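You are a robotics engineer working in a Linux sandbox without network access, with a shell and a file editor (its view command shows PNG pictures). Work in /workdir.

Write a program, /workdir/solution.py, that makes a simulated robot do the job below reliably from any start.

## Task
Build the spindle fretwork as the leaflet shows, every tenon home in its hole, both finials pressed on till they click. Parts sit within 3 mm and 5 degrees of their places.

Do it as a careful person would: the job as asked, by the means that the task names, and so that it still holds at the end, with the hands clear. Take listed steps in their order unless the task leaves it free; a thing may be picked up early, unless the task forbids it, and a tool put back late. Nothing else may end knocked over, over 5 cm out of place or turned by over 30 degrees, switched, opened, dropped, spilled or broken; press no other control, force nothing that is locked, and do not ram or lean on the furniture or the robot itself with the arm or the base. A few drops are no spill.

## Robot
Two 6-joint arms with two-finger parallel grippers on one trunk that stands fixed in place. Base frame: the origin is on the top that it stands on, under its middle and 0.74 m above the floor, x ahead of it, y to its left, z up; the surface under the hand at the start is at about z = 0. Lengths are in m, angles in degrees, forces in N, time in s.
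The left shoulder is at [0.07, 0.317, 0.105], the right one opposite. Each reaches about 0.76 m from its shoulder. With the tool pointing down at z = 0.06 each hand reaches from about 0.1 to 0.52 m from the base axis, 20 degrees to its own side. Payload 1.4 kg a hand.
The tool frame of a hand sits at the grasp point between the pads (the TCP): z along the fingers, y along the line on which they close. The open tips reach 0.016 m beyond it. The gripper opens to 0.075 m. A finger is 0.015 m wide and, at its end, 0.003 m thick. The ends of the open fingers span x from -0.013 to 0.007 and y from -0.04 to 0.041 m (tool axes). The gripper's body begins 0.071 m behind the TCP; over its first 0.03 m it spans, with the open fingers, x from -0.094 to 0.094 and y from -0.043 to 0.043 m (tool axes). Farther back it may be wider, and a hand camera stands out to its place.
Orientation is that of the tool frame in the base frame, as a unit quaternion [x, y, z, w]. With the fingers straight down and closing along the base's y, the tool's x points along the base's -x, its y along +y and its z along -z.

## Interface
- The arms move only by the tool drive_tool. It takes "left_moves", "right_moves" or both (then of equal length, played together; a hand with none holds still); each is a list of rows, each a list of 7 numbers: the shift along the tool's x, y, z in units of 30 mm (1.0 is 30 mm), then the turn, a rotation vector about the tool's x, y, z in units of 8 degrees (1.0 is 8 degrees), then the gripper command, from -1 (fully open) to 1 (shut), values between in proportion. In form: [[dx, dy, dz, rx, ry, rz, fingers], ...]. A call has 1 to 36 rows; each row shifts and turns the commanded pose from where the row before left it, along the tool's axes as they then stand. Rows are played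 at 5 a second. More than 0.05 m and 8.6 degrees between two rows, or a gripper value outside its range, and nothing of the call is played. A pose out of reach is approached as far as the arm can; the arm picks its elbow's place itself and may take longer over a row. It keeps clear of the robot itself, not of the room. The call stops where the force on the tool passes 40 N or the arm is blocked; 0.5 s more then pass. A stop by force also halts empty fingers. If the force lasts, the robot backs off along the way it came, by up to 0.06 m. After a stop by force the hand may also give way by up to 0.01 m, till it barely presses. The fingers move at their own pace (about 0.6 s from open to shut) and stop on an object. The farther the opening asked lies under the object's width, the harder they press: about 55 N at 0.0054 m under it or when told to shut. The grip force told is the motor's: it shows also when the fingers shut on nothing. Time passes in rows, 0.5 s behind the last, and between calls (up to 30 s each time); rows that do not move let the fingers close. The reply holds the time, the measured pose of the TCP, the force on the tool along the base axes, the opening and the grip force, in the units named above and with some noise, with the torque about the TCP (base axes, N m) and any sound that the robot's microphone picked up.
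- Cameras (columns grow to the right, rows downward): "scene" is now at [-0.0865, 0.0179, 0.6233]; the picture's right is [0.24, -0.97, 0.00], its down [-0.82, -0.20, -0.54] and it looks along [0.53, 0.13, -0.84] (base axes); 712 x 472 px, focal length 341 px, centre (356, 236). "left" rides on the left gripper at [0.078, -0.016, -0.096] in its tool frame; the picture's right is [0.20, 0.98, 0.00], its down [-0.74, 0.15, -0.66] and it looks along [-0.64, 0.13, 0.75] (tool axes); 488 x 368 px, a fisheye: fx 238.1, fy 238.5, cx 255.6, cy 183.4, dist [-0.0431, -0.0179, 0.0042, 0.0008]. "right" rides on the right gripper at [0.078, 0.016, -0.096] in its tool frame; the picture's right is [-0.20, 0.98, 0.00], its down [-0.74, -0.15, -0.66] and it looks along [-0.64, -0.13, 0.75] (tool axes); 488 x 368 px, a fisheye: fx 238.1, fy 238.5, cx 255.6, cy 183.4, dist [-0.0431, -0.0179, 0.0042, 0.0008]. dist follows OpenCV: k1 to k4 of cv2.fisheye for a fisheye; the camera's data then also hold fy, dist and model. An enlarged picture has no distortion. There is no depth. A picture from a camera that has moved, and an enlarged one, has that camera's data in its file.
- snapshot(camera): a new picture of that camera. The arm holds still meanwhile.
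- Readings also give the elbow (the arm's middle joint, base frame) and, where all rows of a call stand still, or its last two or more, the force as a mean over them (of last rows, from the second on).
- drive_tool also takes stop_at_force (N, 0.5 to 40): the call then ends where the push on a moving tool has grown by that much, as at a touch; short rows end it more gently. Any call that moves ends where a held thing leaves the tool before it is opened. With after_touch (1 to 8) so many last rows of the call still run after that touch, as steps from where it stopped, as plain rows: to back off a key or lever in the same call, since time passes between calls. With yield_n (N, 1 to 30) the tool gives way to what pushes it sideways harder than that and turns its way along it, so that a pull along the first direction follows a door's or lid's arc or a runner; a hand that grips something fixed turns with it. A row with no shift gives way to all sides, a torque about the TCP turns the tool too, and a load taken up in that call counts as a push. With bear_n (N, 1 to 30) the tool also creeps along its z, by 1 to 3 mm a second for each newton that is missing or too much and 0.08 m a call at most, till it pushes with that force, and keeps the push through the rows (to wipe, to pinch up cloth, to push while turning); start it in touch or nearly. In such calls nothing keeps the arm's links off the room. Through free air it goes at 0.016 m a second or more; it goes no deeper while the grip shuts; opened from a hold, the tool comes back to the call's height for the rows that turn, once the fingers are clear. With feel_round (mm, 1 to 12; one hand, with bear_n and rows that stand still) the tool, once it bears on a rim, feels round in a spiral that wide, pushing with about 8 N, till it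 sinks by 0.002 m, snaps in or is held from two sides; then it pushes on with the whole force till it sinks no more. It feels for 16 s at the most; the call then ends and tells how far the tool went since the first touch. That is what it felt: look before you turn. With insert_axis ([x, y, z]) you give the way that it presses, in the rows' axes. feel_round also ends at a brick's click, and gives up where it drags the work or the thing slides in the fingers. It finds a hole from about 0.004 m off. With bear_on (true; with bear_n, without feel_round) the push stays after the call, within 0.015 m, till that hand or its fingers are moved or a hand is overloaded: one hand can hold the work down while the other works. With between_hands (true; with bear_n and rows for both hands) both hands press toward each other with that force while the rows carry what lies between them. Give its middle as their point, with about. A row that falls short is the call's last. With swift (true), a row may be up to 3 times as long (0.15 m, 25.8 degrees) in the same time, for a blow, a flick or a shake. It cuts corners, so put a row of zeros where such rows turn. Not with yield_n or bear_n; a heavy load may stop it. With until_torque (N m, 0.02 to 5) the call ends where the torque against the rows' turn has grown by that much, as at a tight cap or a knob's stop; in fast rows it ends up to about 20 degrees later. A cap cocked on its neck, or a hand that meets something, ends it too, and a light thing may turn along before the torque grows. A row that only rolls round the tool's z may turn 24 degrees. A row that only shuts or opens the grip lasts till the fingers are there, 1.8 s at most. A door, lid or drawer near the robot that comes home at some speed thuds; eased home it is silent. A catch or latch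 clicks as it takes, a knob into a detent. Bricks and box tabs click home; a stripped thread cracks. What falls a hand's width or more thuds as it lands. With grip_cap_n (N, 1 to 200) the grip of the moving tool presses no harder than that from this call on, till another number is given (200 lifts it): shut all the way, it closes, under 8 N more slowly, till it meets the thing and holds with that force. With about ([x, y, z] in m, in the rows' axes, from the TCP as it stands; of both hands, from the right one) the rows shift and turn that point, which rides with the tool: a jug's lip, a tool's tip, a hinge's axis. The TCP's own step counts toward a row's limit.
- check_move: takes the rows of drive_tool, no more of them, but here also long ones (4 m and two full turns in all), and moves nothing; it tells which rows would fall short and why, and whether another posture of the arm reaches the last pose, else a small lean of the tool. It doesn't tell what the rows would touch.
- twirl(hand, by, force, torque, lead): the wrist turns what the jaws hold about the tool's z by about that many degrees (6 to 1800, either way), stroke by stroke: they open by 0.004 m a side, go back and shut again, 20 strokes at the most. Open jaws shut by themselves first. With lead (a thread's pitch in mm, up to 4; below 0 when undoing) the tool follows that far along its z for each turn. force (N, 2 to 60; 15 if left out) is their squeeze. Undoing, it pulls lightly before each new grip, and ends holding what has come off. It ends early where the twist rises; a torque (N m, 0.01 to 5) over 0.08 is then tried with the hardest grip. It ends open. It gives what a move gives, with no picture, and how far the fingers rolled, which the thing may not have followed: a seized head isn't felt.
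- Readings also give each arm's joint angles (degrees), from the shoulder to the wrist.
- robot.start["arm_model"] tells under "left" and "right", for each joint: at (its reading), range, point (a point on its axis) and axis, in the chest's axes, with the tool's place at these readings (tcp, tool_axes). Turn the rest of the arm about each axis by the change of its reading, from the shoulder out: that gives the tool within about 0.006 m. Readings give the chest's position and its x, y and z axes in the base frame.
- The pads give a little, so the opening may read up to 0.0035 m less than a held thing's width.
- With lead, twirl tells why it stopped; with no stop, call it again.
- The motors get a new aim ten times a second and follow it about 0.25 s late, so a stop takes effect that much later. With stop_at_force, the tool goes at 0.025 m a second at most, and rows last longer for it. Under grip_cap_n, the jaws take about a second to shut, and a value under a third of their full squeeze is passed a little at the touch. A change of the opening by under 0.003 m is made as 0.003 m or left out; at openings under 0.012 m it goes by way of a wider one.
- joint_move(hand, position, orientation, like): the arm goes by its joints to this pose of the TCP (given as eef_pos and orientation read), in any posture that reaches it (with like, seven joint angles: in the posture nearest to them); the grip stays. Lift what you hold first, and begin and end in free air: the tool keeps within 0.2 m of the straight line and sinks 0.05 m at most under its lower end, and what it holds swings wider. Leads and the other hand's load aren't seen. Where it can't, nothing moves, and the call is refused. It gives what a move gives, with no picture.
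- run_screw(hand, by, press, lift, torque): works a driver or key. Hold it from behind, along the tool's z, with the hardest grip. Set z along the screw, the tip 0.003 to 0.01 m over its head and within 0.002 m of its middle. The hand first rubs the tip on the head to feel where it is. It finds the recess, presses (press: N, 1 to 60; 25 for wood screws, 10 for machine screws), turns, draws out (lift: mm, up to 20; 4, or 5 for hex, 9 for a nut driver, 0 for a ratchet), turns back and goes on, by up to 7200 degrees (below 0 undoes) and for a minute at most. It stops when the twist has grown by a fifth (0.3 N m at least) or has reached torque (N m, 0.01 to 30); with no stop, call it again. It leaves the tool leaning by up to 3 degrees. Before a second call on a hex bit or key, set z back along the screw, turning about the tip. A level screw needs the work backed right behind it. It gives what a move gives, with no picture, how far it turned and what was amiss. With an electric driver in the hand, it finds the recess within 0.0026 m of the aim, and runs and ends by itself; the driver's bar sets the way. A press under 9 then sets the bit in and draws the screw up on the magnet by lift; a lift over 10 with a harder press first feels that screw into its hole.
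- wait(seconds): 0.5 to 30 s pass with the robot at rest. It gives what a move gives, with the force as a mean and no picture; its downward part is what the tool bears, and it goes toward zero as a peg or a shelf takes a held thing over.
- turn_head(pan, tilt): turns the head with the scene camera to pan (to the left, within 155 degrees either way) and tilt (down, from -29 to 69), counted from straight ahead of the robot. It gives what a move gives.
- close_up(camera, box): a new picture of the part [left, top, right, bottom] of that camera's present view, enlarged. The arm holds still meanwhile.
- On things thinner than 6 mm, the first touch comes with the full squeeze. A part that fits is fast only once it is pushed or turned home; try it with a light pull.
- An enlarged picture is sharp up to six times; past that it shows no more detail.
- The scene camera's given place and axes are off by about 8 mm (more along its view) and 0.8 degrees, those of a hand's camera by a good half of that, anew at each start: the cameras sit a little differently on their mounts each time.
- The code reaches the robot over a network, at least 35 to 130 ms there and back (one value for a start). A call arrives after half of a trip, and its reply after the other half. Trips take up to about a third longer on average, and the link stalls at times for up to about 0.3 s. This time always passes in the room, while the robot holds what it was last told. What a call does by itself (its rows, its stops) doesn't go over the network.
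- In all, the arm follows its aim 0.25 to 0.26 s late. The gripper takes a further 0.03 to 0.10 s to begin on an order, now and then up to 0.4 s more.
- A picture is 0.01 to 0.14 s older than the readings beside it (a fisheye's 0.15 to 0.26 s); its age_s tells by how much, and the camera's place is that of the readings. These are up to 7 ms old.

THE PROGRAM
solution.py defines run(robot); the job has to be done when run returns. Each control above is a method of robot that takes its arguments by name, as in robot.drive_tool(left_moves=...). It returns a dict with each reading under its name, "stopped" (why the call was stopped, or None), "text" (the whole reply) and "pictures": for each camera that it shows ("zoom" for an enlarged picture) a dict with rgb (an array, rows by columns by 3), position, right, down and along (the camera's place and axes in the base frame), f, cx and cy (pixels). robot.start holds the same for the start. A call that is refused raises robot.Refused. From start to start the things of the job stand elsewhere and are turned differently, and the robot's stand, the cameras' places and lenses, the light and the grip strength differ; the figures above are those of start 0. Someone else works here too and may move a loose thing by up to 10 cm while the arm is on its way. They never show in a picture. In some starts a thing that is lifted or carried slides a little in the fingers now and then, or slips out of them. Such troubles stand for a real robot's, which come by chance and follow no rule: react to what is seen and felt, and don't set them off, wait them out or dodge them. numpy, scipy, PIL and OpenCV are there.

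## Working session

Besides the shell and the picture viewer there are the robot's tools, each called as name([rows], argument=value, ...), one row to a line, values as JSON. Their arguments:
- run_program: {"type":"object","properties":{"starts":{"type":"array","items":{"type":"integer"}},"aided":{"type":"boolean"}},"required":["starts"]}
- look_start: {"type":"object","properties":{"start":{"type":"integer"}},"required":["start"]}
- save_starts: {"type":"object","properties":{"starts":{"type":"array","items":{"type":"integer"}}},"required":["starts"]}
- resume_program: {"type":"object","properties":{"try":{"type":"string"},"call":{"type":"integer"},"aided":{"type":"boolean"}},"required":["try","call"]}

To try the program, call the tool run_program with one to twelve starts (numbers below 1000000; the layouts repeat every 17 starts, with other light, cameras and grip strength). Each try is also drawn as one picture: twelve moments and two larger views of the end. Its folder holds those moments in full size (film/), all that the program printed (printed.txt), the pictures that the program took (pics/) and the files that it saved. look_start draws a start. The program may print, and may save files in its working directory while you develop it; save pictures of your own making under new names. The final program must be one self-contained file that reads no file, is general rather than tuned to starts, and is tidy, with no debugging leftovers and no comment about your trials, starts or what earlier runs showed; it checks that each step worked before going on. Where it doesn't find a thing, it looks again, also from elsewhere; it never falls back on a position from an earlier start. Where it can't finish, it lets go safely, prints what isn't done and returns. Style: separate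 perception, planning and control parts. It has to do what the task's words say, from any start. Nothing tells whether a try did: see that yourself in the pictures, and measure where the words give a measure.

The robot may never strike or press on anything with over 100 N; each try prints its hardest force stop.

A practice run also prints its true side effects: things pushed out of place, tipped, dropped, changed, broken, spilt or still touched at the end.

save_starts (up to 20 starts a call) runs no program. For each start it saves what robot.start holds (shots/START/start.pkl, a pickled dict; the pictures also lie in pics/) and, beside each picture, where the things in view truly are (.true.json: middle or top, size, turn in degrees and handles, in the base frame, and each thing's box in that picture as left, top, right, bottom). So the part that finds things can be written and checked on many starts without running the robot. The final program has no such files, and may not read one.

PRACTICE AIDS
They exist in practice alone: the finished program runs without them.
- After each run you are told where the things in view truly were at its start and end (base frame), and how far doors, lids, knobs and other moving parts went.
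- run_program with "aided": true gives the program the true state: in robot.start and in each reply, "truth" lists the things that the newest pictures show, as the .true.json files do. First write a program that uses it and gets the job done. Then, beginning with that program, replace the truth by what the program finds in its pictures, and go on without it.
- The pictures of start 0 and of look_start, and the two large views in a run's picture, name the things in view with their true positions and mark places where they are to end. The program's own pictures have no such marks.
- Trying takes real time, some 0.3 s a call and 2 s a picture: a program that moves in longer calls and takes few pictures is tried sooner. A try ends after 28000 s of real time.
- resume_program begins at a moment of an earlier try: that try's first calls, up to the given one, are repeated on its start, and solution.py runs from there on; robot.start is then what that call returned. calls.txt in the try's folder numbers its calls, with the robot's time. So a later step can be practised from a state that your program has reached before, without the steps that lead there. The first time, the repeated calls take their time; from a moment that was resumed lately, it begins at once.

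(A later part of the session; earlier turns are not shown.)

View /workdir/pics/m.png

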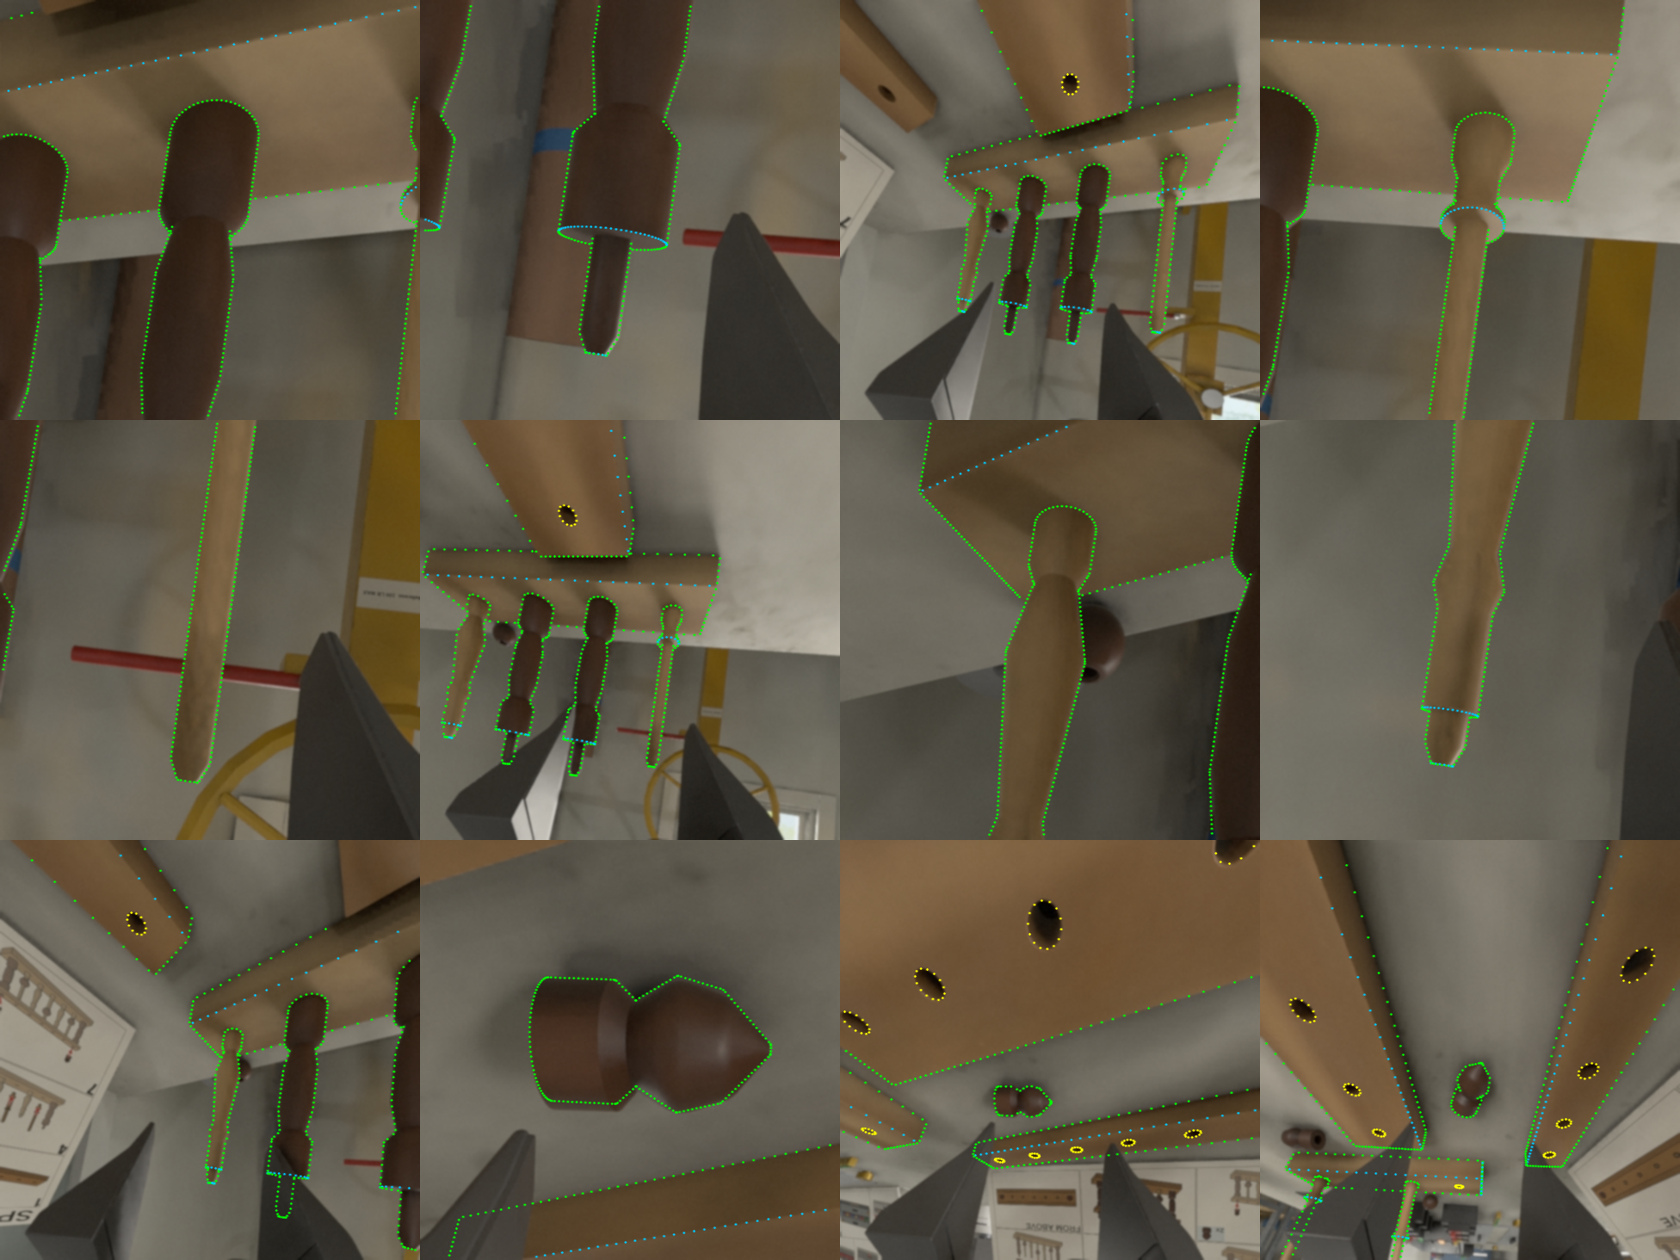

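```bash
cd /workdir; ls -la . src exp runs; cat src/a_geometry.py
```

```text
.:
total 48
drwxr-xr-x  8 agent agent 4096 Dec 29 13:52 .
drwxr-xr-x 22 root  root  4096 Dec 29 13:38 ..
drwxr-xr-x  2 agent agent 4096 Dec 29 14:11 exp
drwxr-xr-x  2 agent agent 4096 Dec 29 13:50 pics
drwxr-xr-x  8 agent agent 4096 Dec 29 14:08 runs
drwxr-xr-x 19 agent agent 4096 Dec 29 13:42 shots
-rw-r--r--  1 agent agent 8508 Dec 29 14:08 solution.py
drwxr-xr-x  2 agent agent 4096 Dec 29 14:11 src
drwxr-xr-x  3 agent agent 4096 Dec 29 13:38 start0

exp:
total 140
drwxr-xr-x 2 agent agent  4096 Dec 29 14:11 .
drwxr-xr-x 8 agent agent  4096 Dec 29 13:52 ..
-rw-r--r-- 1 agent agent  5294 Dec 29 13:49 base.py
-rw-r--r-- 1 agent agent 23299 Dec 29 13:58 cal0.pkl
-rw-r--r-- 1 agent agent   818 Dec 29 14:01 cal0.py
-rw-r--r-- 1 agent agent  1362 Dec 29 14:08 dry.py
-rw-r--r-- 1 agent agent  1357 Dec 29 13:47 e1.py
-rw-r--r-- 1 agent agent  1770 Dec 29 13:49 e2.py
-rw-r--r-- 1 agent agent  1085 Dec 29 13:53 e3.py
-rw-r--r-- 1 agent agent  2211 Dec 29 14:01 e4.py
-rw-r--r-- 1 agent agent  2396 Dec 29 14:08 e5.py
-rw-r--r-- 1 agent agent   939 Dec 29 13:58 f3.py
-rw-r--r-- 1 agent agent  2301 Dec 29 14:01 f3b.py
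-rw-r--r-- 1 agent agent  1569 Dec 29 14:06 f4.py
-rw-r--r-- 1 agent agent  1759 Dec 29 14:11 f5.py
-rw-r--r-- 1 agent agent 27803 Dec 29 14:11 fits5.pkl
-rw-r--r-- 1 agent agent   918 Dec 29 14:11 lib.py
-rwxr-xr-x 1 agent agent   102 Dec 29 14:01 mk.sh
-rw-r--r-- 1 agent agent   712 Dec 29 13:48 mont.py
-rw-r--r-- 1 agent agent   566 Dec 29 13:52 rect.py
-rw-r--r-- 1 agent agent  4443 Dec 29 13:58 vis.py
-rw-r--r-- 1 agent agent   526 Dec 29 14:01 x0.pkl

runs:
total 32
drwxr-xr-x 8 agent agent 4096 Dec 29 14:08 .
drwxr-xr-x 8 agent agent 4096 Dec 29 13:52 ..
drwxr-xr-x 4 agent agent 4096 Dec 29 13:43 002_start0
drwxr-xr-x 4 agent agent 4096 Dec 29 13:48 003_start0
drwxr-xr-x 4 agent agent 4096 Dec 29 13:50 004_start0
drwxr-xr-x 4 agent agent 4096 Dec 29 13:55 005_start0
drwxr-xr-x 4 agent agent 4096 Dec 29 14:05 006_start0
drwxr-xr-x 4 agent agent 4096 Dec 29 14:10 007_start0

src:
total 36
drwxr-xr-x 2 agent agent  4096 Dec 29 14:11 .
drwxr-xr-x 8 agent agent  4096 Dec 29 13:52 ..
-rw-r--r-- 1 agent agent 12534 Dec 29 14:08 a_geometry.py
-rw-r--r-- 1 agent agent  9837 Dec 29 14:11 c1_align.py
"""Builds the spindle fretwork: posts, spindles, dowels, balls, top rail, finials.

Parts of this file: geometry, arm model, perception, planning, control, the job.
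Lengths are in metres and angles in radians unless a name says otherwise.
Poses are 4 x 4 matrices; small changes of pose are (shift, rotation vector).
"""
import itertools

import cv2
import numpy as np
from scipy.spatial import ConvexHull
from scipy.spatial.transform import Rotation

# ======================================================================================
# Geometry
# ======================================================================================

MM = 1e-3
DEG = np.pi / 180
UP = np.array([0.0, 0.0, 1.0])
OUTLINE, CREASE, RIM = range(3)


def unit(v):
    return v / (np.linalg.norm(v, axis=-1, keepdims=True) + 1e-12)


def heading(angle):
    return np.array([np.cos(angle), np.sin(angle), 0.0])


def rot_x(a):
    c, s = np.cos(a), np.sin(a)
    return np.array([[1, 0, 0], [0, c, -s], [0, s, c]])


def rot_y(a):
    c, s = np.cos(a), np.sin(a)
    return np.array([[c, 0, s], [0, 1, 0], [-s, 0, c]])


def rot_z(a):
    c, s = np.cos(a), np.sin(a)
    return np.array([[c, -s, 0], [s, c, 0], [0, 0, 1]])


def rot_exp(w):
    return cv2.Rodrigues(np.array(w, float))[0]


def rot_log(R):
    w = 0.5 * np.array([R[2, 1] - R[1, 2], R[0, 2] - R[2, 0], R[1, 0] - R[0, 1]])
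    sine, cosine = np.linalg.norm(w), (np.trace(R) - 1) / 2
    if cosine < -0.9:
        return Rotation.from_matrix(R).as_rotvec()
    return w if sine < 1e-9 else w * np.arctan2(sine, cosine) / sine


def angle_between(a, b):
    return np.arctan2(np.linalg.norm(np.cross(a, b)), np.dot(a, b))


def rot_onto(a, b):
    """The shortest turn that takes direction a to direction b."""
    axis = np.cross(a, b)
    if np.linalg.norm(axis) < 1e-9:
        axis = np.cross(a, [0.6, 0.8, 0.0]) + np.cross(a, [0.0, 0.0, 0.1])
    return rot_exp(unit(axis) * angle_between(a, b))


def pose(R=None, p=None):
    T = np.eye(4)
    if R is not None:
        T[:3, :3] = R
    if p is not None:
        T[:3, 3] = p
    return T


def inverse(T):
    return pose(T[:3, :3].T, -T[:3, :3].T @ T[:3, 3])


def carry(T, points):
    return np.asarray(points, float) @ T[:3, :3].T + T[:3, 3]


def pose_exp(change):
    return pose(rot_exp(change[3:]), change[:3])


def pose_log(T):
    return np.r_[T[:3, 3], rot_log(T[:3, :3])]


def shifted(T, shift):
    return pose(T[:3, :3], T[:3, 3] + shift)


def blend(A, B, t):
    turn = rot_log(A[:3, :3].T @ B[:3, :3])
    return pose(A[:3, :3] @ rot_exp(t * turn), (1 - t) * A[:3, 3] + t * B[:3, 3])


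def spread(shift, turn):
    """Covariance of a pose from its deviations in mm and degrees (one or three of each)."""
    return np.diag(np.r_[np.ones(3) * shift * MM, np.ones(3) * turn * DEG] ** 2)


def respread(cov, T):
    """Covariance of pose F @ T, given that of pose F."""
    R, p = T[:3, :3], T[:3, 3]
    A = np.zeros((6, 6))
    A[:3, :3] = A[3:, 3:] = R.T
    A[:3, 3:] = R.T @ np.cross(np.eye(3), p).T
    return A @ cov @ A.T


class Turned:
    """A solid of revolution about z. The profile (radius, height; mm) runs counter-clockwise."""

    CELL = 0.25 * MM
    BORDER = 25 * MM

    def __init__(self, profile):
        self.profile = np.array(profile, float) * MM
        self.steps = np.diff(self.profile, axis=0)
        self.normals = unit(self.steps[:, ::-1] * [1, -1])
        self.radius = self.profile[:, 0].max()
        self.low, self.high = self.profile[:, 1].min(), self.profile[:, 1].max()
        self.middle = np.array([0, 0, (self.low + self.high) / 2])
        self.reach = np.hypot(self.radius, (self.high - self.low) / 2)
        self.field = self._distance_field()

    def _distance_field(self):
        r, h = np.meshgrid(np.arange(0, self.radius + self.BORDER, self.CELL),
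                           np.arange(self.low - self.BORDER, self.high + self.BORDER, self.CELL))
        nearest, inside = np.full(r.shape, np.inf), np.zeros(r.shape, bool)
        for (r0, h0), (dr, dh) in zip(self.profile, self.steps):
            t = np.clip(((r - r0) * dr + (h - h0) * dh) / (dr * dr + dh * dh), 0, 1)
            nearest = np.minimum(nearest, np.hypot(r - r0 - t * dr, h - h0 - t * dh))
            if dh:
                inside ^= ((h0 > h) != (h0 + dh > h)) & (r < r0 + (h - h0) * dr / dh)
        return np.where(inside, -nearest, nearest)

    def distance(self, points):
        r = np.hypot(points[..., 0], points[..., 1]) / self.CELL
        h = (points[..., 2] - self.low + self.BORDER) / self.CELL
        col = np.clip(np.rint(r), 0, self.field.shape[1] - 1)
        row = np.clip(np.rint(h), 0, self.field.shape[0] - 1)
        return self.field[row.astype(int), col.astype(int)] + 0.8 * self.CELL * np.hypot(r - col, h - row)

    def hides(self, eye, points, margin):
        """Which points have their line of sight to the eye cut by this solid, grown by margin."""
        ray, size = eye - points, self.radius + max(margin, 0)
        a = (ray[:, :2] ** 2).sum(1) + 1e-12
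        mid = -(ray[:, :2] * points[:, :2]).sum(1) / a
        half = np.sqrt(np.maximum(mid ** 2 - ((points[:, :2] ** 2).sum(1) - size ** 2) / a, 0))
        ends = (np.array([self.low - margin, self.high + margin]) - points[:, 2:]) / (ray[:, 2:] + 1e-12)
        first = np.maximum(np.maximum(mid - half, ends.min(1)), 2 * max(margin, 0) / np.linalg.norm(ray, axis=1))
        last = np.minimum(np.minimum(mid + half, ends.max(1)), 1)
        hit = last > first
        t = first[hit, None] + (last - first)[hit, None] * np.linspace(0.02, 0.98, 20)
        hit[hit] = self.distance(points[hit, None] + t[..., None] * ray[hit, None]).min(1, initial=1) < margin
        return hit

    def contour(self, eye, step):
        """Edge points seen from the eye: (points, tangents, outward directions, kinds)."""
        away, bearing = max(np.hypot(eye[0], eye[1]), 1e-6), np.arctan2(eye[1], eye[0])
        count, ring = len(self.steps), np.allclose(self.profile[0], self.profile[-1])
        pieces = []

        def spin(rh, angles):
            return np.c_[rh[..., 0] * np.cos(angles), rh[..., 0] * np.sin(angles), rh[..., 1] + 0 * angles]

        for i, (start, run, normal) in enumerate(zip(self.profile, self.steps, self.normals)):
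            if normal[0] > 0.05:
                cosine = (normal @ start - normal[1] * eye[2]) / (normal[0] * away)
                n = max(1, round(np.linalg.norm(run) / step))
                for side in (-1, 1) if abs(cosine) < 0.97 else ():
                    angles = np.full(n, bearing + side * np.arccos(cosine))
                    along = start + run * ((np.arange(n) + 0.5) / n)[:, None]
                    pieces.append((spin(along, angles), spin(run, angles), spin(normal, angles), np.full(n, OUTLINE)))
            if i == 0 and not ring:
                continue
            before = self.normals[(i - 1) % count]
            bend = np.arctan2(before[0] * normal[1] - before[1] * normal[0], before @ normal)
            n = max(12, round(2 * np.pi * start[0] / step))
            angles = (np.arange(n) + 0.5) * 2 * np.pi / n
            sight = np.c_[away * np.cos(angles) - start[0], np.full(n, eye[2] - start[1])]
            facing = sight @ np.array([before, normal]).T > 0
            bore = min(before[0], normal[0]) < -0.95
            outline = (facing[:, 0] != facing[:, 1]) & (bend > 0)
            crease = facing.all(1) & (bend > 0) & (bore or bend > 60 * DEG)
            keep = outline | crease
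            angles = angles[keep] + bearing
            outward = np.array([-1.0, 0.0]) if bore else before + normal
            kinds = np.where(bore, RIM, np.where(outline[keep], OUTLINE, CREASE))
            pieces.append((spin(start, angles), spin(np.array([1.0, 0.0]), angles + np.pi / 2),
                           spin(outward, angles), kinds))
        pieces = [np.concatenate(column) for column in zip(*pieces)]
        seen = ~self.hides(eye, pieces[0], -0.3 * MM)
        return [column[seen] for column in pieces]

    def spheres(self):
        """Balls (x, y, z, radius) that stand in for the solid in clearance checks."""
        heights = np.linspace(self.low + 4 * MM, self.high - 4 * MM, max(2, int((self.high - self.low) / (8 * MM))))
        probes = np.c_[np.full(len(heights), self.radius), 0 * heights, heights]
        return np.c_[probes * UP, self.radius - np.maximum(self.distance(probes), 0)]


class Convex:
    """The convex hull of some corners."""

    def __init__(self, corners):
        self.corners = np.array(corners, float)
        self.faces = np.unique(ConvexHull(self.corners).equations.round(7), axis=0)
        self.middle = (self.corners.min(0) + self.corners.max(0)) / 2
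        self.reach = np.linalg.norm(self.corners - self.middle, axis=1).max()

    def distance(self, points):
        return (points @ self.faces[:, :3].T + self.faces[:, 3]).max(-1)

    def hides(self, eye, points, margin):
        ray = eye - points
        height = points @ self.faces[:, :3].T + self.faces[:, 3] - margin
        slope = ray @ self.faces[:, :3].T + 1e-12
        t = -height / slope
        first = np.maximum(np.where(slope < 0, t, 0).max(1), 4 * max(margin, 0) / np.linalg.norm(ray, axis=1))
        return np.minimum(np.where(slope > 0, t, 1).min(1), 1) > first


class Bar(Convex):
    """A block, long in x, with its origin under its middle and a row of holes in its top."""

    def __init__(self, size, holes=(), bore=0.0):
        self.size = np.array(size, float) * MM
        self.half = self.size / 2
        self.holes = np.array([[x * MM, 0, self.size[2]] for x in holes]).reshape(-1, 3)
        self.bore = bore * MM
        super().__init__(np.array(list(itertools.product((-1, 1), (-1, 1), (0, 2)))) * self.half)

    def distance(self, points):
        beyond = np.abs(points - self.middle) - self.half
        return np.linalg.norm(np.maximum(beyond, 0), axis=-1) + np.minimum(beyond.max(-1), 0)

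    def contour(self, eye, step):
        axes, sight, pieces = np.eye(3), eye - self.middle, []
        for a, sb, sc in itertools.product(range(3), (-1, 1), (-1, 1)):
            b, c = (a + 1) % 3, (a + 2) % 3
            facing = int(sb * sight[b] > self.half[b]) + int(sc * sight[c] > self.half[c])
            if facing:
                n = max(4, round(self.size[a] / step / (2 if a == 0 else 1)))
                outward = sb * axes[b] + sc * axes[c]
                along = ((np.arange(n) + 0.5) / n * 2 - 1)[:, None] * axes[a]
                pieces.append((self.middle + (along + outward) * self.half, np.tile(axes[a], (n, 1)),
                               np.tile(outward, (n, 1)), np.full(n, OUTLINE if facing == 1 else CREASE)))
        n = max(12, round(2 * np.pi * self.bore / step))
        spokes = np.array([heading(a) for a in np.arange(n) * 2 * np.pi / n])
        for hole in self.holes if sight[2] > self.half[2] else ():
            pieces.append((hole + self.bore * spokes, np.cross(UP, spokes), -spokes, np.full(n, RIM)))
        return [np.concatenate(column) for column in zip(*pieces)]

    def spheres(self):
        r = self.half[2]
        grid = itertools.product(np.linspace(r - self.half[0], self.half[0] - r, 25), (r - self.half[1], 0, self.half[1] - r))
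        return np.array([[x, y, r, r] for x, y in grid])


# The kit. Rods have their origin at the lower shoulder, balls in the middle, finials at the mouth.
TENON = [(0, -19), (2.7, -19), (5, -14), (5, 0)]
TIP = [(5, 138), (2.7, 143), (0, 143)]


def dowel_shape(collar):
    return Turned(TENON + [(9, 0), (9, 8), (6.5, 14), (6.5, collar - 6), (9.5, collar - 2), (9.5, collar), (5, collar)] + TIP)


SHAPES = {
    "post": Turned(TENON + [(14, 0), (14, 26), (9, 32), (12, 48), (12, 80), (9, 98), (14, 104), (14, 130),
                            (5, 130), (5, 155), (2.7, 160), (0, 160)]),
    "spindle": Turned(TENON + [(9, 0), (9, 12), (6.5, 18), (11.5, 40), (6.5, 88), (9, 98), (7, 104), (7, 130),
                               (5, 130)] + TIP),
    "low dowel": dowel_shape(30),
    "high dowel": dowel_shape(72),
    "ball": Turned([(5.4, -12)] + [(14 * np.cos(a), 14 * np.sin(a)) for a in np.linspace(-65, 65, 11) * DEG]
                   + [(5.4, 12), (5.4, -12)]),
    "finial": Turned([(0, 14), (5, 14), (5, 0), (11, 0), (11, 12), (7.5, 16), (12, 24), (10, 32), (1, 41), (0, 41)]),
    "bottom rail": Bar((350, 70, 24), range(-150, 151, 50), 5.3),
    "top rail": Bar((350, 40, 18), range(-150, 151, 50), 5.5),
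    "rack": Bar((260, 60, 26), (-99, -33, 33, 99), 5.3),
}
```

```bash
cd /workdir; cat src/c1_align.py; cat exp/base.py; cat exp/cal0.py; cat exp/lib.py; cat exp/f5.py
```

```text
# ======================================================================================
# Perception: laying a shape over a picture
# ======================================================================================

def woodness(rgb):
    """How much redder than grey each colour is: near 0 on the table, 0.3 to 0.6 on wood."""
    return (2 * rgb[..., 0] - rgb[..., 1] - rgb[..., 2]) / (rgb.sum(-1) + 12)


def is_wood(redness):
    return np.clip((redness - 0.08) / 0.12, 0, 1)


class View:
    """A distortion-free picture. Points handed to it are in its camera's frame."""

    def __init__(self, picture, balance=(1.0, 1.0, 1.0)):
        self.told = camera_pose(picture)
        self.focal, self.centre = picture["f"], np.array([picture["cx"], picture["cy"]])
        self.size = np.array(picture["rgb"].shape[1::-1])
        self.rgb = cv2.GaussianBlur(picture["rgb"].astype(np.float32), (0, 0), 0.9) * np.float32(balance)
        red, green, blue = cv2.split(self.rgb)
        self.colour = cv2.merge([(red + green + blue) / 3, 1.2 * (red - blue), 1.2 * (red - green)])
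        self.traits = cv2.merge([np.log(self.colour[..., 0] + 10), woodness(self.rgb)])

    def project(self, points):
        return points[..., :2] / np.maximum(points[..., 2:], 5 * MM) * self.focal + self.centre

    def holds(self, pixels, border=3):
        return ((pixels > border) & (pixels < self.size - 1 - border)).all(-1)

    @staticmethod
    def read(image, pixels):
        return cv2.remap(image, pixels.astype(np.float32), None, cv2.INTER_LINEAR, borderMode=cv2.BORDER_REPLICATE)

    def edge_likeness(self, pixels, normals, kinds, across):
        """From 0 to 1: how well the colours on both sides of each pixel suit an edge of that kind."""
        inner, outer = self.read(self.traits, pixels - across * normals), self.read(self.traits, pixels + across * normals)
        darker, redder = inner[..., 0] - outer[..., 0], inner[..., 1] - outer[..., 1]
        contrast = np.tanh(np.hypot(darker / 0.25, redder / 0.15))
        parting = np.clip(redder / 0.15, 0, 1)
        likeness = np.where(kinds == OUTLINE, contrast * (0.6 + 0.4 * parting), 0.6 * contrast * (1 - 0.7 * parting))
        likeness = np.where(kinds == RIM, np.tanh(np.maximum(darker, 0) / 0.35), likeness)
        return likeness * is_wood(inner[..., 1])


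def camera_pose(picture):
    u, _, v = np.linalg.svd(np.c_[picture["right"], picture["down"], picture["along"]])
    return pose(u @ v, picture["position"])


class Trace:
    """The edges that a shape at pose T should show in a view; screens are (shape, pose) that may hide it."""

    def __init__(self, view, shape, T, screens=(), pitch=5.0):
        self.view, self.T = view, T
        eye = inverse(T)[:3, 3]
        self.scale = view.focal / max(np.linalg.norm(eye - shape.middle), 0.06)
        points, tangents, outward, kinds = shape.contour(eye, max(pitch / self.scale, shape.reach / 120))
        seen = carry(T, points)
        keep = (seen[:, 2] > 0.02) & view.holds(view.project(seen))
        self.share = keep.mean() if len(keep) else 0.0
        for screen, place in screens:
            back = inverse(place)
            keep[keep] = ~screen.hides(back[:3, 3], carry(back, seen[keep]), 1.2 * MM)
        self.open_share = keep.mean() if len(keep) else 0.0
        self.points, self.kinds, seen = points[keep], kinds[keep], seen[keep]
        self.pixels = view.project(seen)
        along = unit(view.project(seen + 1e-4 * tangents[keep] @ T[:3, :3].T) - self.pixels)
        out = view.project(seen + 1e-4 * outward[keep] @ T[:3, :3].T) - self.pixels
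        self.normals = along[:, ::-1] * [1, -1]
        self.normals *= np.where((self.normals * out).sum(1) < 0, -1, 1)[:, None]
        pull = np.c_[self.normals, -(self.normals * seen[:, :2]).sum(1) / seen[:, 2]] * view.focal / seen[:, 2:] @ T[:3, :3]
        self.slopes = np.c_[pull, np.cross(self.points, pull)]

    def __len__(self):
        return len(self.points)

    def likeness(self, poses, across, most=140):
        """Mean edge likeness of these edge points for each of many poses."""
        pick = slice(None, None, 1 + len(self) // most)
        scores = []
        for part in np.array_split(poses, 1 + len(poses) // 4000):
            pixels = self.view.project(self.points[pick] @ part[:, :3, :3].transpose(0, 2, 1) + part[:, None, :3, 3])
            score = self.view.edge_likeness(pixels, self.normals[pick], self.kinds[pick], across)
            scores.append(np.where(self.view.holds(pixels, 0), score, 0.2).mean(1))
        return np.concatenate(scores)

    def find_edges(self, leeway):
        """For each edge point, the offset (pixels, outward) of the best edge near it and a weight."""
        view, rows = self.view, np.arange(len(self))
        t = np.arange(-int(2.5 * leeway) - 3, int(2.5 * leeway) + 4)
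        normals = self.normals[:, None]
        line, side = self.pixels[:, None] + normals * t[:, None], normals[..., ::-1] * [1.5, -1.5]
        colours = sum(view.read(view.colour, line + k * side) for k in (-1, 0, 1))
        steep = np.linalg.norm(colours[:, 2:] - colours[:, :-2], axis=2)
        peaks = (steep[:, 1:-1] >= steep[:, 2:]) & (steep[:, 1:-1] > steep[:, :-2])
        sharp = np.tanh(steep[:, 1:-1] / (colours[:, 2:-2, 0] + 40) / 0.1)
        merit = peaks * sharp * view.edge_likeness(line[:, 2:-2], normals, self.kinds[:, None], 2.5 + view.focal / 2500)
        best = (merit * np.exp(-0.5 * (t[2:-2] / leeway) ** 2)).argmax(1)
        a, b, c = (steep[rows, best + k] for k in range(3))
        return t[best + 2] + np.clip(0.5 * (a - c) / np.minimum(a - 2 * b + c, -1e-6), -1, 1), np.tanh(merit[rows, best] / 0.3)


class Fit:
    """A shape's pose T in a view, with what the edges alone say about its change from the expected pose."""

    def __init__(self, T, information=None, pull=None, quality=0.0, edges=0, surprise=0.0, open_share=0.0):
        self.T, self.information, self.pull = T, information, pull
        self.quality, self.edges, self.surprise, self.open_share = quality, edges, surprise, open_share

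    @property
    def merit(self):
        return self.quality - 0.004 * self.surprise


def many_poses(T, changes):
    poses = np.tile(np.eye(4), (len(changes), 1, 1))
    poses[:, :3, :3], poses[:, :3, 3] = Rotation.from_rotvec(changes[:, 3:]).as_matrix(), changes[:, :3]
    return T @ poses


def search(trace, cov):
    """Likely poses around the traced one, by a random search that narrows; also the leeway left (pixels)."""
    values, vectors = np.linalg.eigh(cov)
    root = vectors * np.sqrt(np.maximum(values, 0))
    effect, mix = np.linalg.eigh(root.T @ trace.slopes.T @ trace.slopes @ root / len(trace))
    effect, modes = np.sqrt(np.maximum(effect, 1e-9)), root @ mix
    level = effect.max()
    if level < 2.5:
        return [trace.T], max(2.0, 1.5 * level)
    rng = np.random.default_rng(0)
    kept, draws = np.zeros((1, 6)), int(np.clip(12 * np.prod(np.maximum(effect / 6, 1)), 400, 4000))
    while level > 1.5:
        noise = rng.normal(size=(draws, 6)) * np.minimum(1.3 * level / effect, 1.3) * (effect > 0.7)
        trial = np.r_[kept, kept[np.arange(draws) % len(kept)] + noise]
        across = float(np.clip(level / 2, 2, max(2, 3.5 * MM * trace.scale)))
        score = trace.likeness(many_poses(trace.T, trial @ modes.T), across) - 0.003 * (trial ** 2).sum(1)
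        kept, level = [], level * 0.55
        for candidate in trial[np.argsort(-score)[:150]]:
            if len(kept) < 8 and all(np.linalg.norm((candidate - other) * effect) > 0.7 * level + 2 for other in kept):
                kept.append(candidate)
        kept, draws = np.array(kept), 500
    return list(many_poses(trace.T, kept[:3] @ modes.T)), 4.0


def refine(view, shape, expected, cov, T, screens, leeway):
    """Pulls the pose T onto the nearest edges, held by the expected pose and its covariance."""
    stiffness = np.zeros((7, 7))
    stiffness[:6, :6], stiffness[6, 6] = np.linalg.inv(cov + spread(0.01, 0.001)), 1 / 0.3 ** 2
    for leeway in (leeway, leeway, 0.7 * leeway + 0.5, 2.2, 1.8, 1.5):
        trace = Trace(view, shape, T, screens)
        if len(trace) < 12:
            return Fit(T)
        offsets, merit = trace.find_edges(leeway)
        slopes = np.c_[trace.slopes, trace.kinds == OUTLINE]
        gone, step = np.r_[pose_log(inverse(expected) @ T), 0], np.zeros(7)
        noise = np.hypot(0.3, 0.06 * MM * trace.scale) * np.sqrt(max(1, len(trace) / 80))
        for _ in range(5):
            weights = merit / (1 + ((offsets - slopes @ step) / (0.45 * leeway)) ** 2) ** 1.5 / noise ** 2
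            information = (slopes.T * weights) @ slopes
            step = np.linalg.solve(information + stiffness, (slopes.T * weights) @ offsets - stiffness @ gone)
        T = T @ pose_exp(step[:6])
    pull = (slopes.T * weights) @ offsets + information @ gone
    bias = information[:6, 6] / (information[6, 6] + stiffness[6, 6])
    telling = np.where(trace.kinds == CREASE, 0.2, 1.0)
    close = np.abs(offsets - slopes @ step) < 0.9 + 0.1 * MM * trace.scale
    total = (gone + step)[:6]
    return Fit(T, information[:6, :6] - np.outer(bias, information[6, :6]), pull[:6] - bias * pull[6],
               np.average(close * merit, weights=telling), len(trace), total @ stiffness[:6, :6] @ total, trace.open_share)


def align(view, shape, expected, cov, screens=()):
    """The best fit of a shape that is expected at some pose, give or take the covariance."""
    trace = Trace(view, shape, expected, screens)
    if len(trace) < 12:
        return Fit(expected)
    roam = cov.copy()
    if isinstance(shape, Turned):
        roam[5], roam[:, 5] = 0, 0
    starts, leeway = search(trace, roam)
    return max((refine(view, shape, expected, cov, T, screens, leeway) for T in starts), key=lambda fit: fit.merit)
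import numpy as np, pickle, time
from scipy.spatial.transform import Rotation
from PIL import Image
np.set_printoptions(precision=4,suppress=True,linewidth=170)
SIDE={'left':1.0,'right':-1.0}
UP=np.array([0,0,1.0])
LO=np.radians([-148,-88,2,-88,-88,-118]); HI=np.radians([148,118,175,88,88,118])
def rot(axis,a):
    return Rotation.from_rotvec(np.asarray(axis,float)*a).as_matrix()
def rx(a): c,s=np.cos(a),np.sin(a); return np.array([[1,0,0],[0,c,-s],[0,s,c]])
def ry(a): c,s=np.cos(a),np.sin(a); return np.array([[c,0,s],[0,1,0],[-s,0,c]])
def rz(a): c,s=np.cos(a),np.sin(a); return np.array([[c,-s,0],[s,c,0],[0,0,1]])
def joints(side,read):
    q=np.radians(read); s=SIDE[side]
    return np.array([-s*q[0],q[1],q[3],q[4],-s*(q[5]-np.pi/2),-s*q[6]])
def reading(side,c):
    s=SIDE[side]
    return list(np.degrees([-s*c[0],c[1],0,c[2],c[3],np.pi/2-s*c[4],-s*c[5]]))
def chain(side,c):
    R=rz(c[0]); p=np.array([0.06,0.3*SIDE[side],0.105])+R@[0.02,0,0]; pts=[p]
    R=R@ry(c[1]); p=p+R@[0,0,0.264]; pts.append(p)
    R=R@ry(c[2]); p=p+R@[-0.06,0,0.245]; pts.append(p)
    R=R@ry(c[3]); p=p+R@[0,0,0.074]; pts.append(p)
    R=R@rx(c[4])@rz(c[5]); p=p+R@[0.044,0,0.1663]
    return p,R,pts
def fk(side,c): return chain(side,c)[:2]
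def ik(side,p,R):
    w=p-R@[0.044,0,0.1663]-[0.06,0.3*SIDE[side],0.105]
    yaw=np.arctan2(w[1],w[0]); L=rz(-yaw)@R; z=L[:,2]
    w5=-np.arcsin(np.clip(z[1],-1,1)); phi=np.arctan2(z[0],z[2])
    if phi<-np.pi/2: phi+=2*np.pi
    M=rx(-w5)@ry(-phi)@L; roll=np.arctan2(M[1,0],M[0,0])
    a=np.hypot(w[0],w[1])-0.02-0.074*np.sin(phi); b=w[2]-0.074*np.cos(phi)
    l1,l2=0.264,np.hypot(0.06,0.245); D=(a*a+b*b-l1*l1-l2*l2)/(2*l1*l2)
    if abs(D)>1: return None
    e=np.arccos(D); q2=np.arctan2(a,b)-np.arctan2(l2*np.sin(e),l1+l2*np.cos(e)); q3=e+np.arctan2(0.06,0.245)
    return np.array([yaw,q2,q3,phi-q2-q3,w5,roll])
def margin(c):
    return -99 if c is None else np.degrees(min((c-LO).min(),(HI-c).min()))
def orient(az,tilt,roll=0):
    return rz(np.radians(az))@ry(np.radians(180-tilt))@rz(np.radians(roll))
def rv(R): return Rotation.from_matrix(R).as_rotvec()
class Arm:
    def __init__(s,robot,side,last=None):
        s.robot=robot; s.side=side; s.take(last or robot.start); s.cp,s.cR=s.p.copy(),s.R.copy(); s.grip=-1.0
    def take(s,r):
        s.r=r; s.p=np.array(r[s.side+'_eef_pos']); s.R=Rotation.from_quat(r[s.side+'_orientation']).as_matrix()
        s.c=joints(s.side,r[s.side+'_joint angles']); s.F=np.array(r[s.side+'_ft_force']); s.gap=r[s.side+'_finger_gap']
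    def rows(s,poses):
        out=[]
        for p,R in poses:
            out.append([float(v) for v in list(s.cR.T@(p-s.cp)/0.03)+list(np.degrees(rv(s.cR.T@R))/8)+[s.grip]]); s.cp,s.cR=p,R
        return out
    def play(s,poses,**k):
        rows=s.rows(poses)
        for i in range(0,len(rows),36):
            r=s.robot.drive_tool(**{s.side+'_moves':rows[i:i+36]},**k); s.take(r)
            if r['stopped']: print('STOP',r['stopped']); break
        return r
    def line(s,p,R=None,step=0.02,hold=1,**k):
        R=s.cR if R is None else R; p=np.array(p,float); w=rv(s.cR.T@R)
        n=max(1,int(np.ceil(max(np.linalg.norm(p-s.cp)/step,np.degrees(np.linalg.norm(w))/6))))
        return s.play([(s.cp+(p-s.cp)*t,s.cR@rot(w,t)) for t in np.arange(1,n+1)/n]+[(p,R)]*hold,**k)
    def jmove(s,p,R,hold=1):
        a=ik(s.side,s.cp,s.cR); b=ik(s.side,np.array(p,float),R); assert margin(b)>0,(p,b)
        for n in range(1,200):
            P=[fk(s.side,a+(b-a)*t) for t in np.arange(n+1)/n]
            if all(np.linalg.norm(u[0]-v[0])<0.03 and np.degrees(np.linalg.norm(rv(u[1].T@v[1])))<7 for u,v in zip(P,P[1:])): break
        return s.play(P[1:]+[P[-1]]*hold)
    def err(s):
        return 'dp %s dR %s F %s'%(np.round((s.p-s.cp)*1000,1),np.round(np.degrees(rv(s.R@s.cR.T)),2),s.F)
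LOG=[]
def keep(name,r,cam='zoom'):
    d={k:v for k,v in r.items() if k not in('pictures','text')}; d['pic']=r['pictures'][cam]
    pickle.dump(d,open(name+'.pkl','wb')); Image.fromarray(d['pic']['rgb']).save(name+'.png')
def project(pic,P):
    d=np.atleast_2d(P)-pic['position']; x,y,z=d@pic['right'],d@pic['down'],d@pic['along']
    if pic.get('model')=='fisheye':
        r=np.hypot(x,y); t=np.arctan2(r,z); k=pic['dist']; td=t*(1+k[0]*t**2+k[1]*t**4+k[2]*t**6+k[3]*t**8)
        return np.c_[pic['cx']+pic['f']*td*x/r,pic['cy']+pic['fy']*td*y/r]
    return np.c_[pic['cx']+pic['f']*x/z,pic['cy']+pic['f']*y/z]
def zoom(robot,arm,cam,P,half,name=None):
    pic=campose(robot,arm,cam)
    u=project(pic,np.array(P,float))[0]; h=half*pic['f']/np.linalg.norm(np.array(P)-pic['position'])
    H,W=robot.start['pictures'][cam]['rgb'].shape[:2]
    box=[float(u[0]-h),float(u[1]-h),float(u[0]+h),float(u[1]+h)]
    try: r=robot.close_up(camera=cam,box=box)
    except robot.Refused as e:
        print('refused',box,e); return None
    p=r['pictures']['zoom']; print(name,np.round(box),p['f'],p['cx'],p['cy'],p['rgb'].shape)
    if name: keep(name,r)
    return p
def campose(robot,arm,cam):
    p=dict(robot.start['pictures'][cam])
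    if cam=='scene': return p
    R0=Rotation.from_quat(robot.start[cam+'_orientation']).as_matrix(); T=arm.R@R0.T
    p['position']=arm.p+T@(p['position']-robot.start[cam+'_eef_pos'])
    for k in('right','down','along'): p[k]=T@p[k]
    return p

OFF=np.array([-0.02543, -0.00875, 0.01361, -0.02855, -0.0217, -0.04066]); WR=rz(0.01672); WP=np.array([-0.00054,-0.00129,0])
def cmd(p,R):
    c=ik('left',WR.T@(np.array(p,float)-WP),WR.T@R); assert margin(c-OFF)>0,(p,np.degrees(c)); return fk('left',c-OFF)
def true(L):
    p,R=fk('left',ik('left',L.p,L.R)+OFF); return WR@p+WP,WR@R
def go(L,p,R,**k): return L.line(*cmd(p,R),**k)
def jgo(L,p,R,**k): return L.jmove(*cmd(p,R),**k)
def grip(L,gap,n=4,**k):
    L.grip=float(np.clip(1-2*gap/0.075,-1,1)); return L.line(L.cp,hold=n,**k)
def tr(r,*names):
    return [(t['name'],t['centre'],t['tilt'],t['yaw']) for t in (r.get('truth') or []) if any(n in t['name'] for n in names)]
def brief(r): return [l for l in r['text'].split('\n') if not l.startswith(('left_','right_','chest','head','left j','right j','clock'))]
import glob,pickle,json,sys,numpy as np
sys.path.insert(0,'/workdir/exp')
from mont import mont
from PIL import Image
np.set_printoptions(precision=4,suppress=True,linewidth=170)
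exec(compile(''.join(open(f).read() for f in sorted(glob.glob('/workdir/src/[a-z]*.py'))),'/workdir/solution.py','exec'),globals())
def load(path):
    if path.endswith('.pkl'): return pickle.load(open(path,'rb'))['pic']
    p={k:(np.array(v) if isinstance(v,list) else v) for k,v in json.load(open(path[:-4]+'.json')).items()}
    p['rgb']=np.asarray(Image.open(path).convert('RGB')); return p
def canvas(view): return ((np.clip(view.rgb,0,255)/255.)**0.75*255).astype(np.uint8).copy()
def paint(img,view,shape,T,screens=(),col=None):
    t=Trace(view,shape,T,screens)
    for q,k in zip(t.pixels,t.kinds): cv2.circle(img,tuple(np.round(q*16).astype(int)),12,col or [(0,255,0),(0,200,255),(255,255,0)][k],-1,cv2.LINE_AA,4)
    return img
from lib import *
import base,time
x,M=pickle.load(open('x0.pkl','rb'))
def cam(v):
    H=v.told@inverse(M); c=base.ik('left',H[:3,3],H[:3,:3]); p,R=base.fk('left',c+x[:6])
    return pose_exp(np.r_[x[18:20],0,0,0,x[20]])@pose(R,p)@M@pose_exp(x[12:18])
def up(x_,y_): return pose(None,[x_,y_,0.026])
def lying(x_,y_,yaw): 
    R=rot_z(yaw*DEG)@rot_y(90*DEG); return pose(R,np.array([x_,y_,0.012])-R[:,2]*0.0205)
TH=[('post',up(.305,.436)),('post',up(.371,.435)),('spindle',up(.437,.434)),('low dowel',up(.24,.437)),('high dowel',up(.318,-.051)),('spindle',up(.252,-.055)),('low dowel',up(.186,-.058)),
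 ('ball',pose(None,[.162,.085,.013])),('finial',lying(.397,.111,74)),('rack',pose(rot_z(-1*DEG),[.3378,.4355,0])),('rack',pose(rot_z(3*DEG),[.285,-.0528,0])),('bottom rail',pose(rot_z(-89*DEG),[.311,.213,0])),('top rail',pose(rot_z(-84*DEG),[.465,.184,0]))]
files=sorted(glob.glob('../runs/007_start0/v*.pkl'))+[f'../runs/004_start0/{n}.pkl' for n in 'post post_t post_b spin spin_t low_t low_b high spin2'.split()]
if __name__=='__main__':
  out=[];ims=[]
  for f in files:
    v=View(load(f)); B=inverse(cam(v)); img=canvas(v); s=[]; t0=time.time()
    for i,(k,T) in enumerate(TH):
        scr=[(SHAPES[a],B@b) for j,(a,b) in enumerate(TH) if j!=i]
        if len(Trace(v,SHAPES[k],B@T,scr))<40: continue
        ft=align(v,SHAPES[k],B@T,spread(2.5,0.8 if k not in('ball','finial') else 2),scr); paint(img,v,SHAPES[k],ft.T,scr); s.append('%s %.2f/%d'%(k,ft.quality,ft.edges))
        out.append((f,i,ft.T,ft.quality,scr))
    print(f[-10:-4],'%.1fs'%(time.time()-t0),'; '.join(s)); ims.append(img)
  pickle.dump([(a,b,c,d) for a,b,c,d,e in out],open('fits5.pkl','wb'))
  mont([ims[i] for i in (0,1,4,5,6,9,10,11,14,15,16,18)],'../pics/m.png',4,size=420)
```

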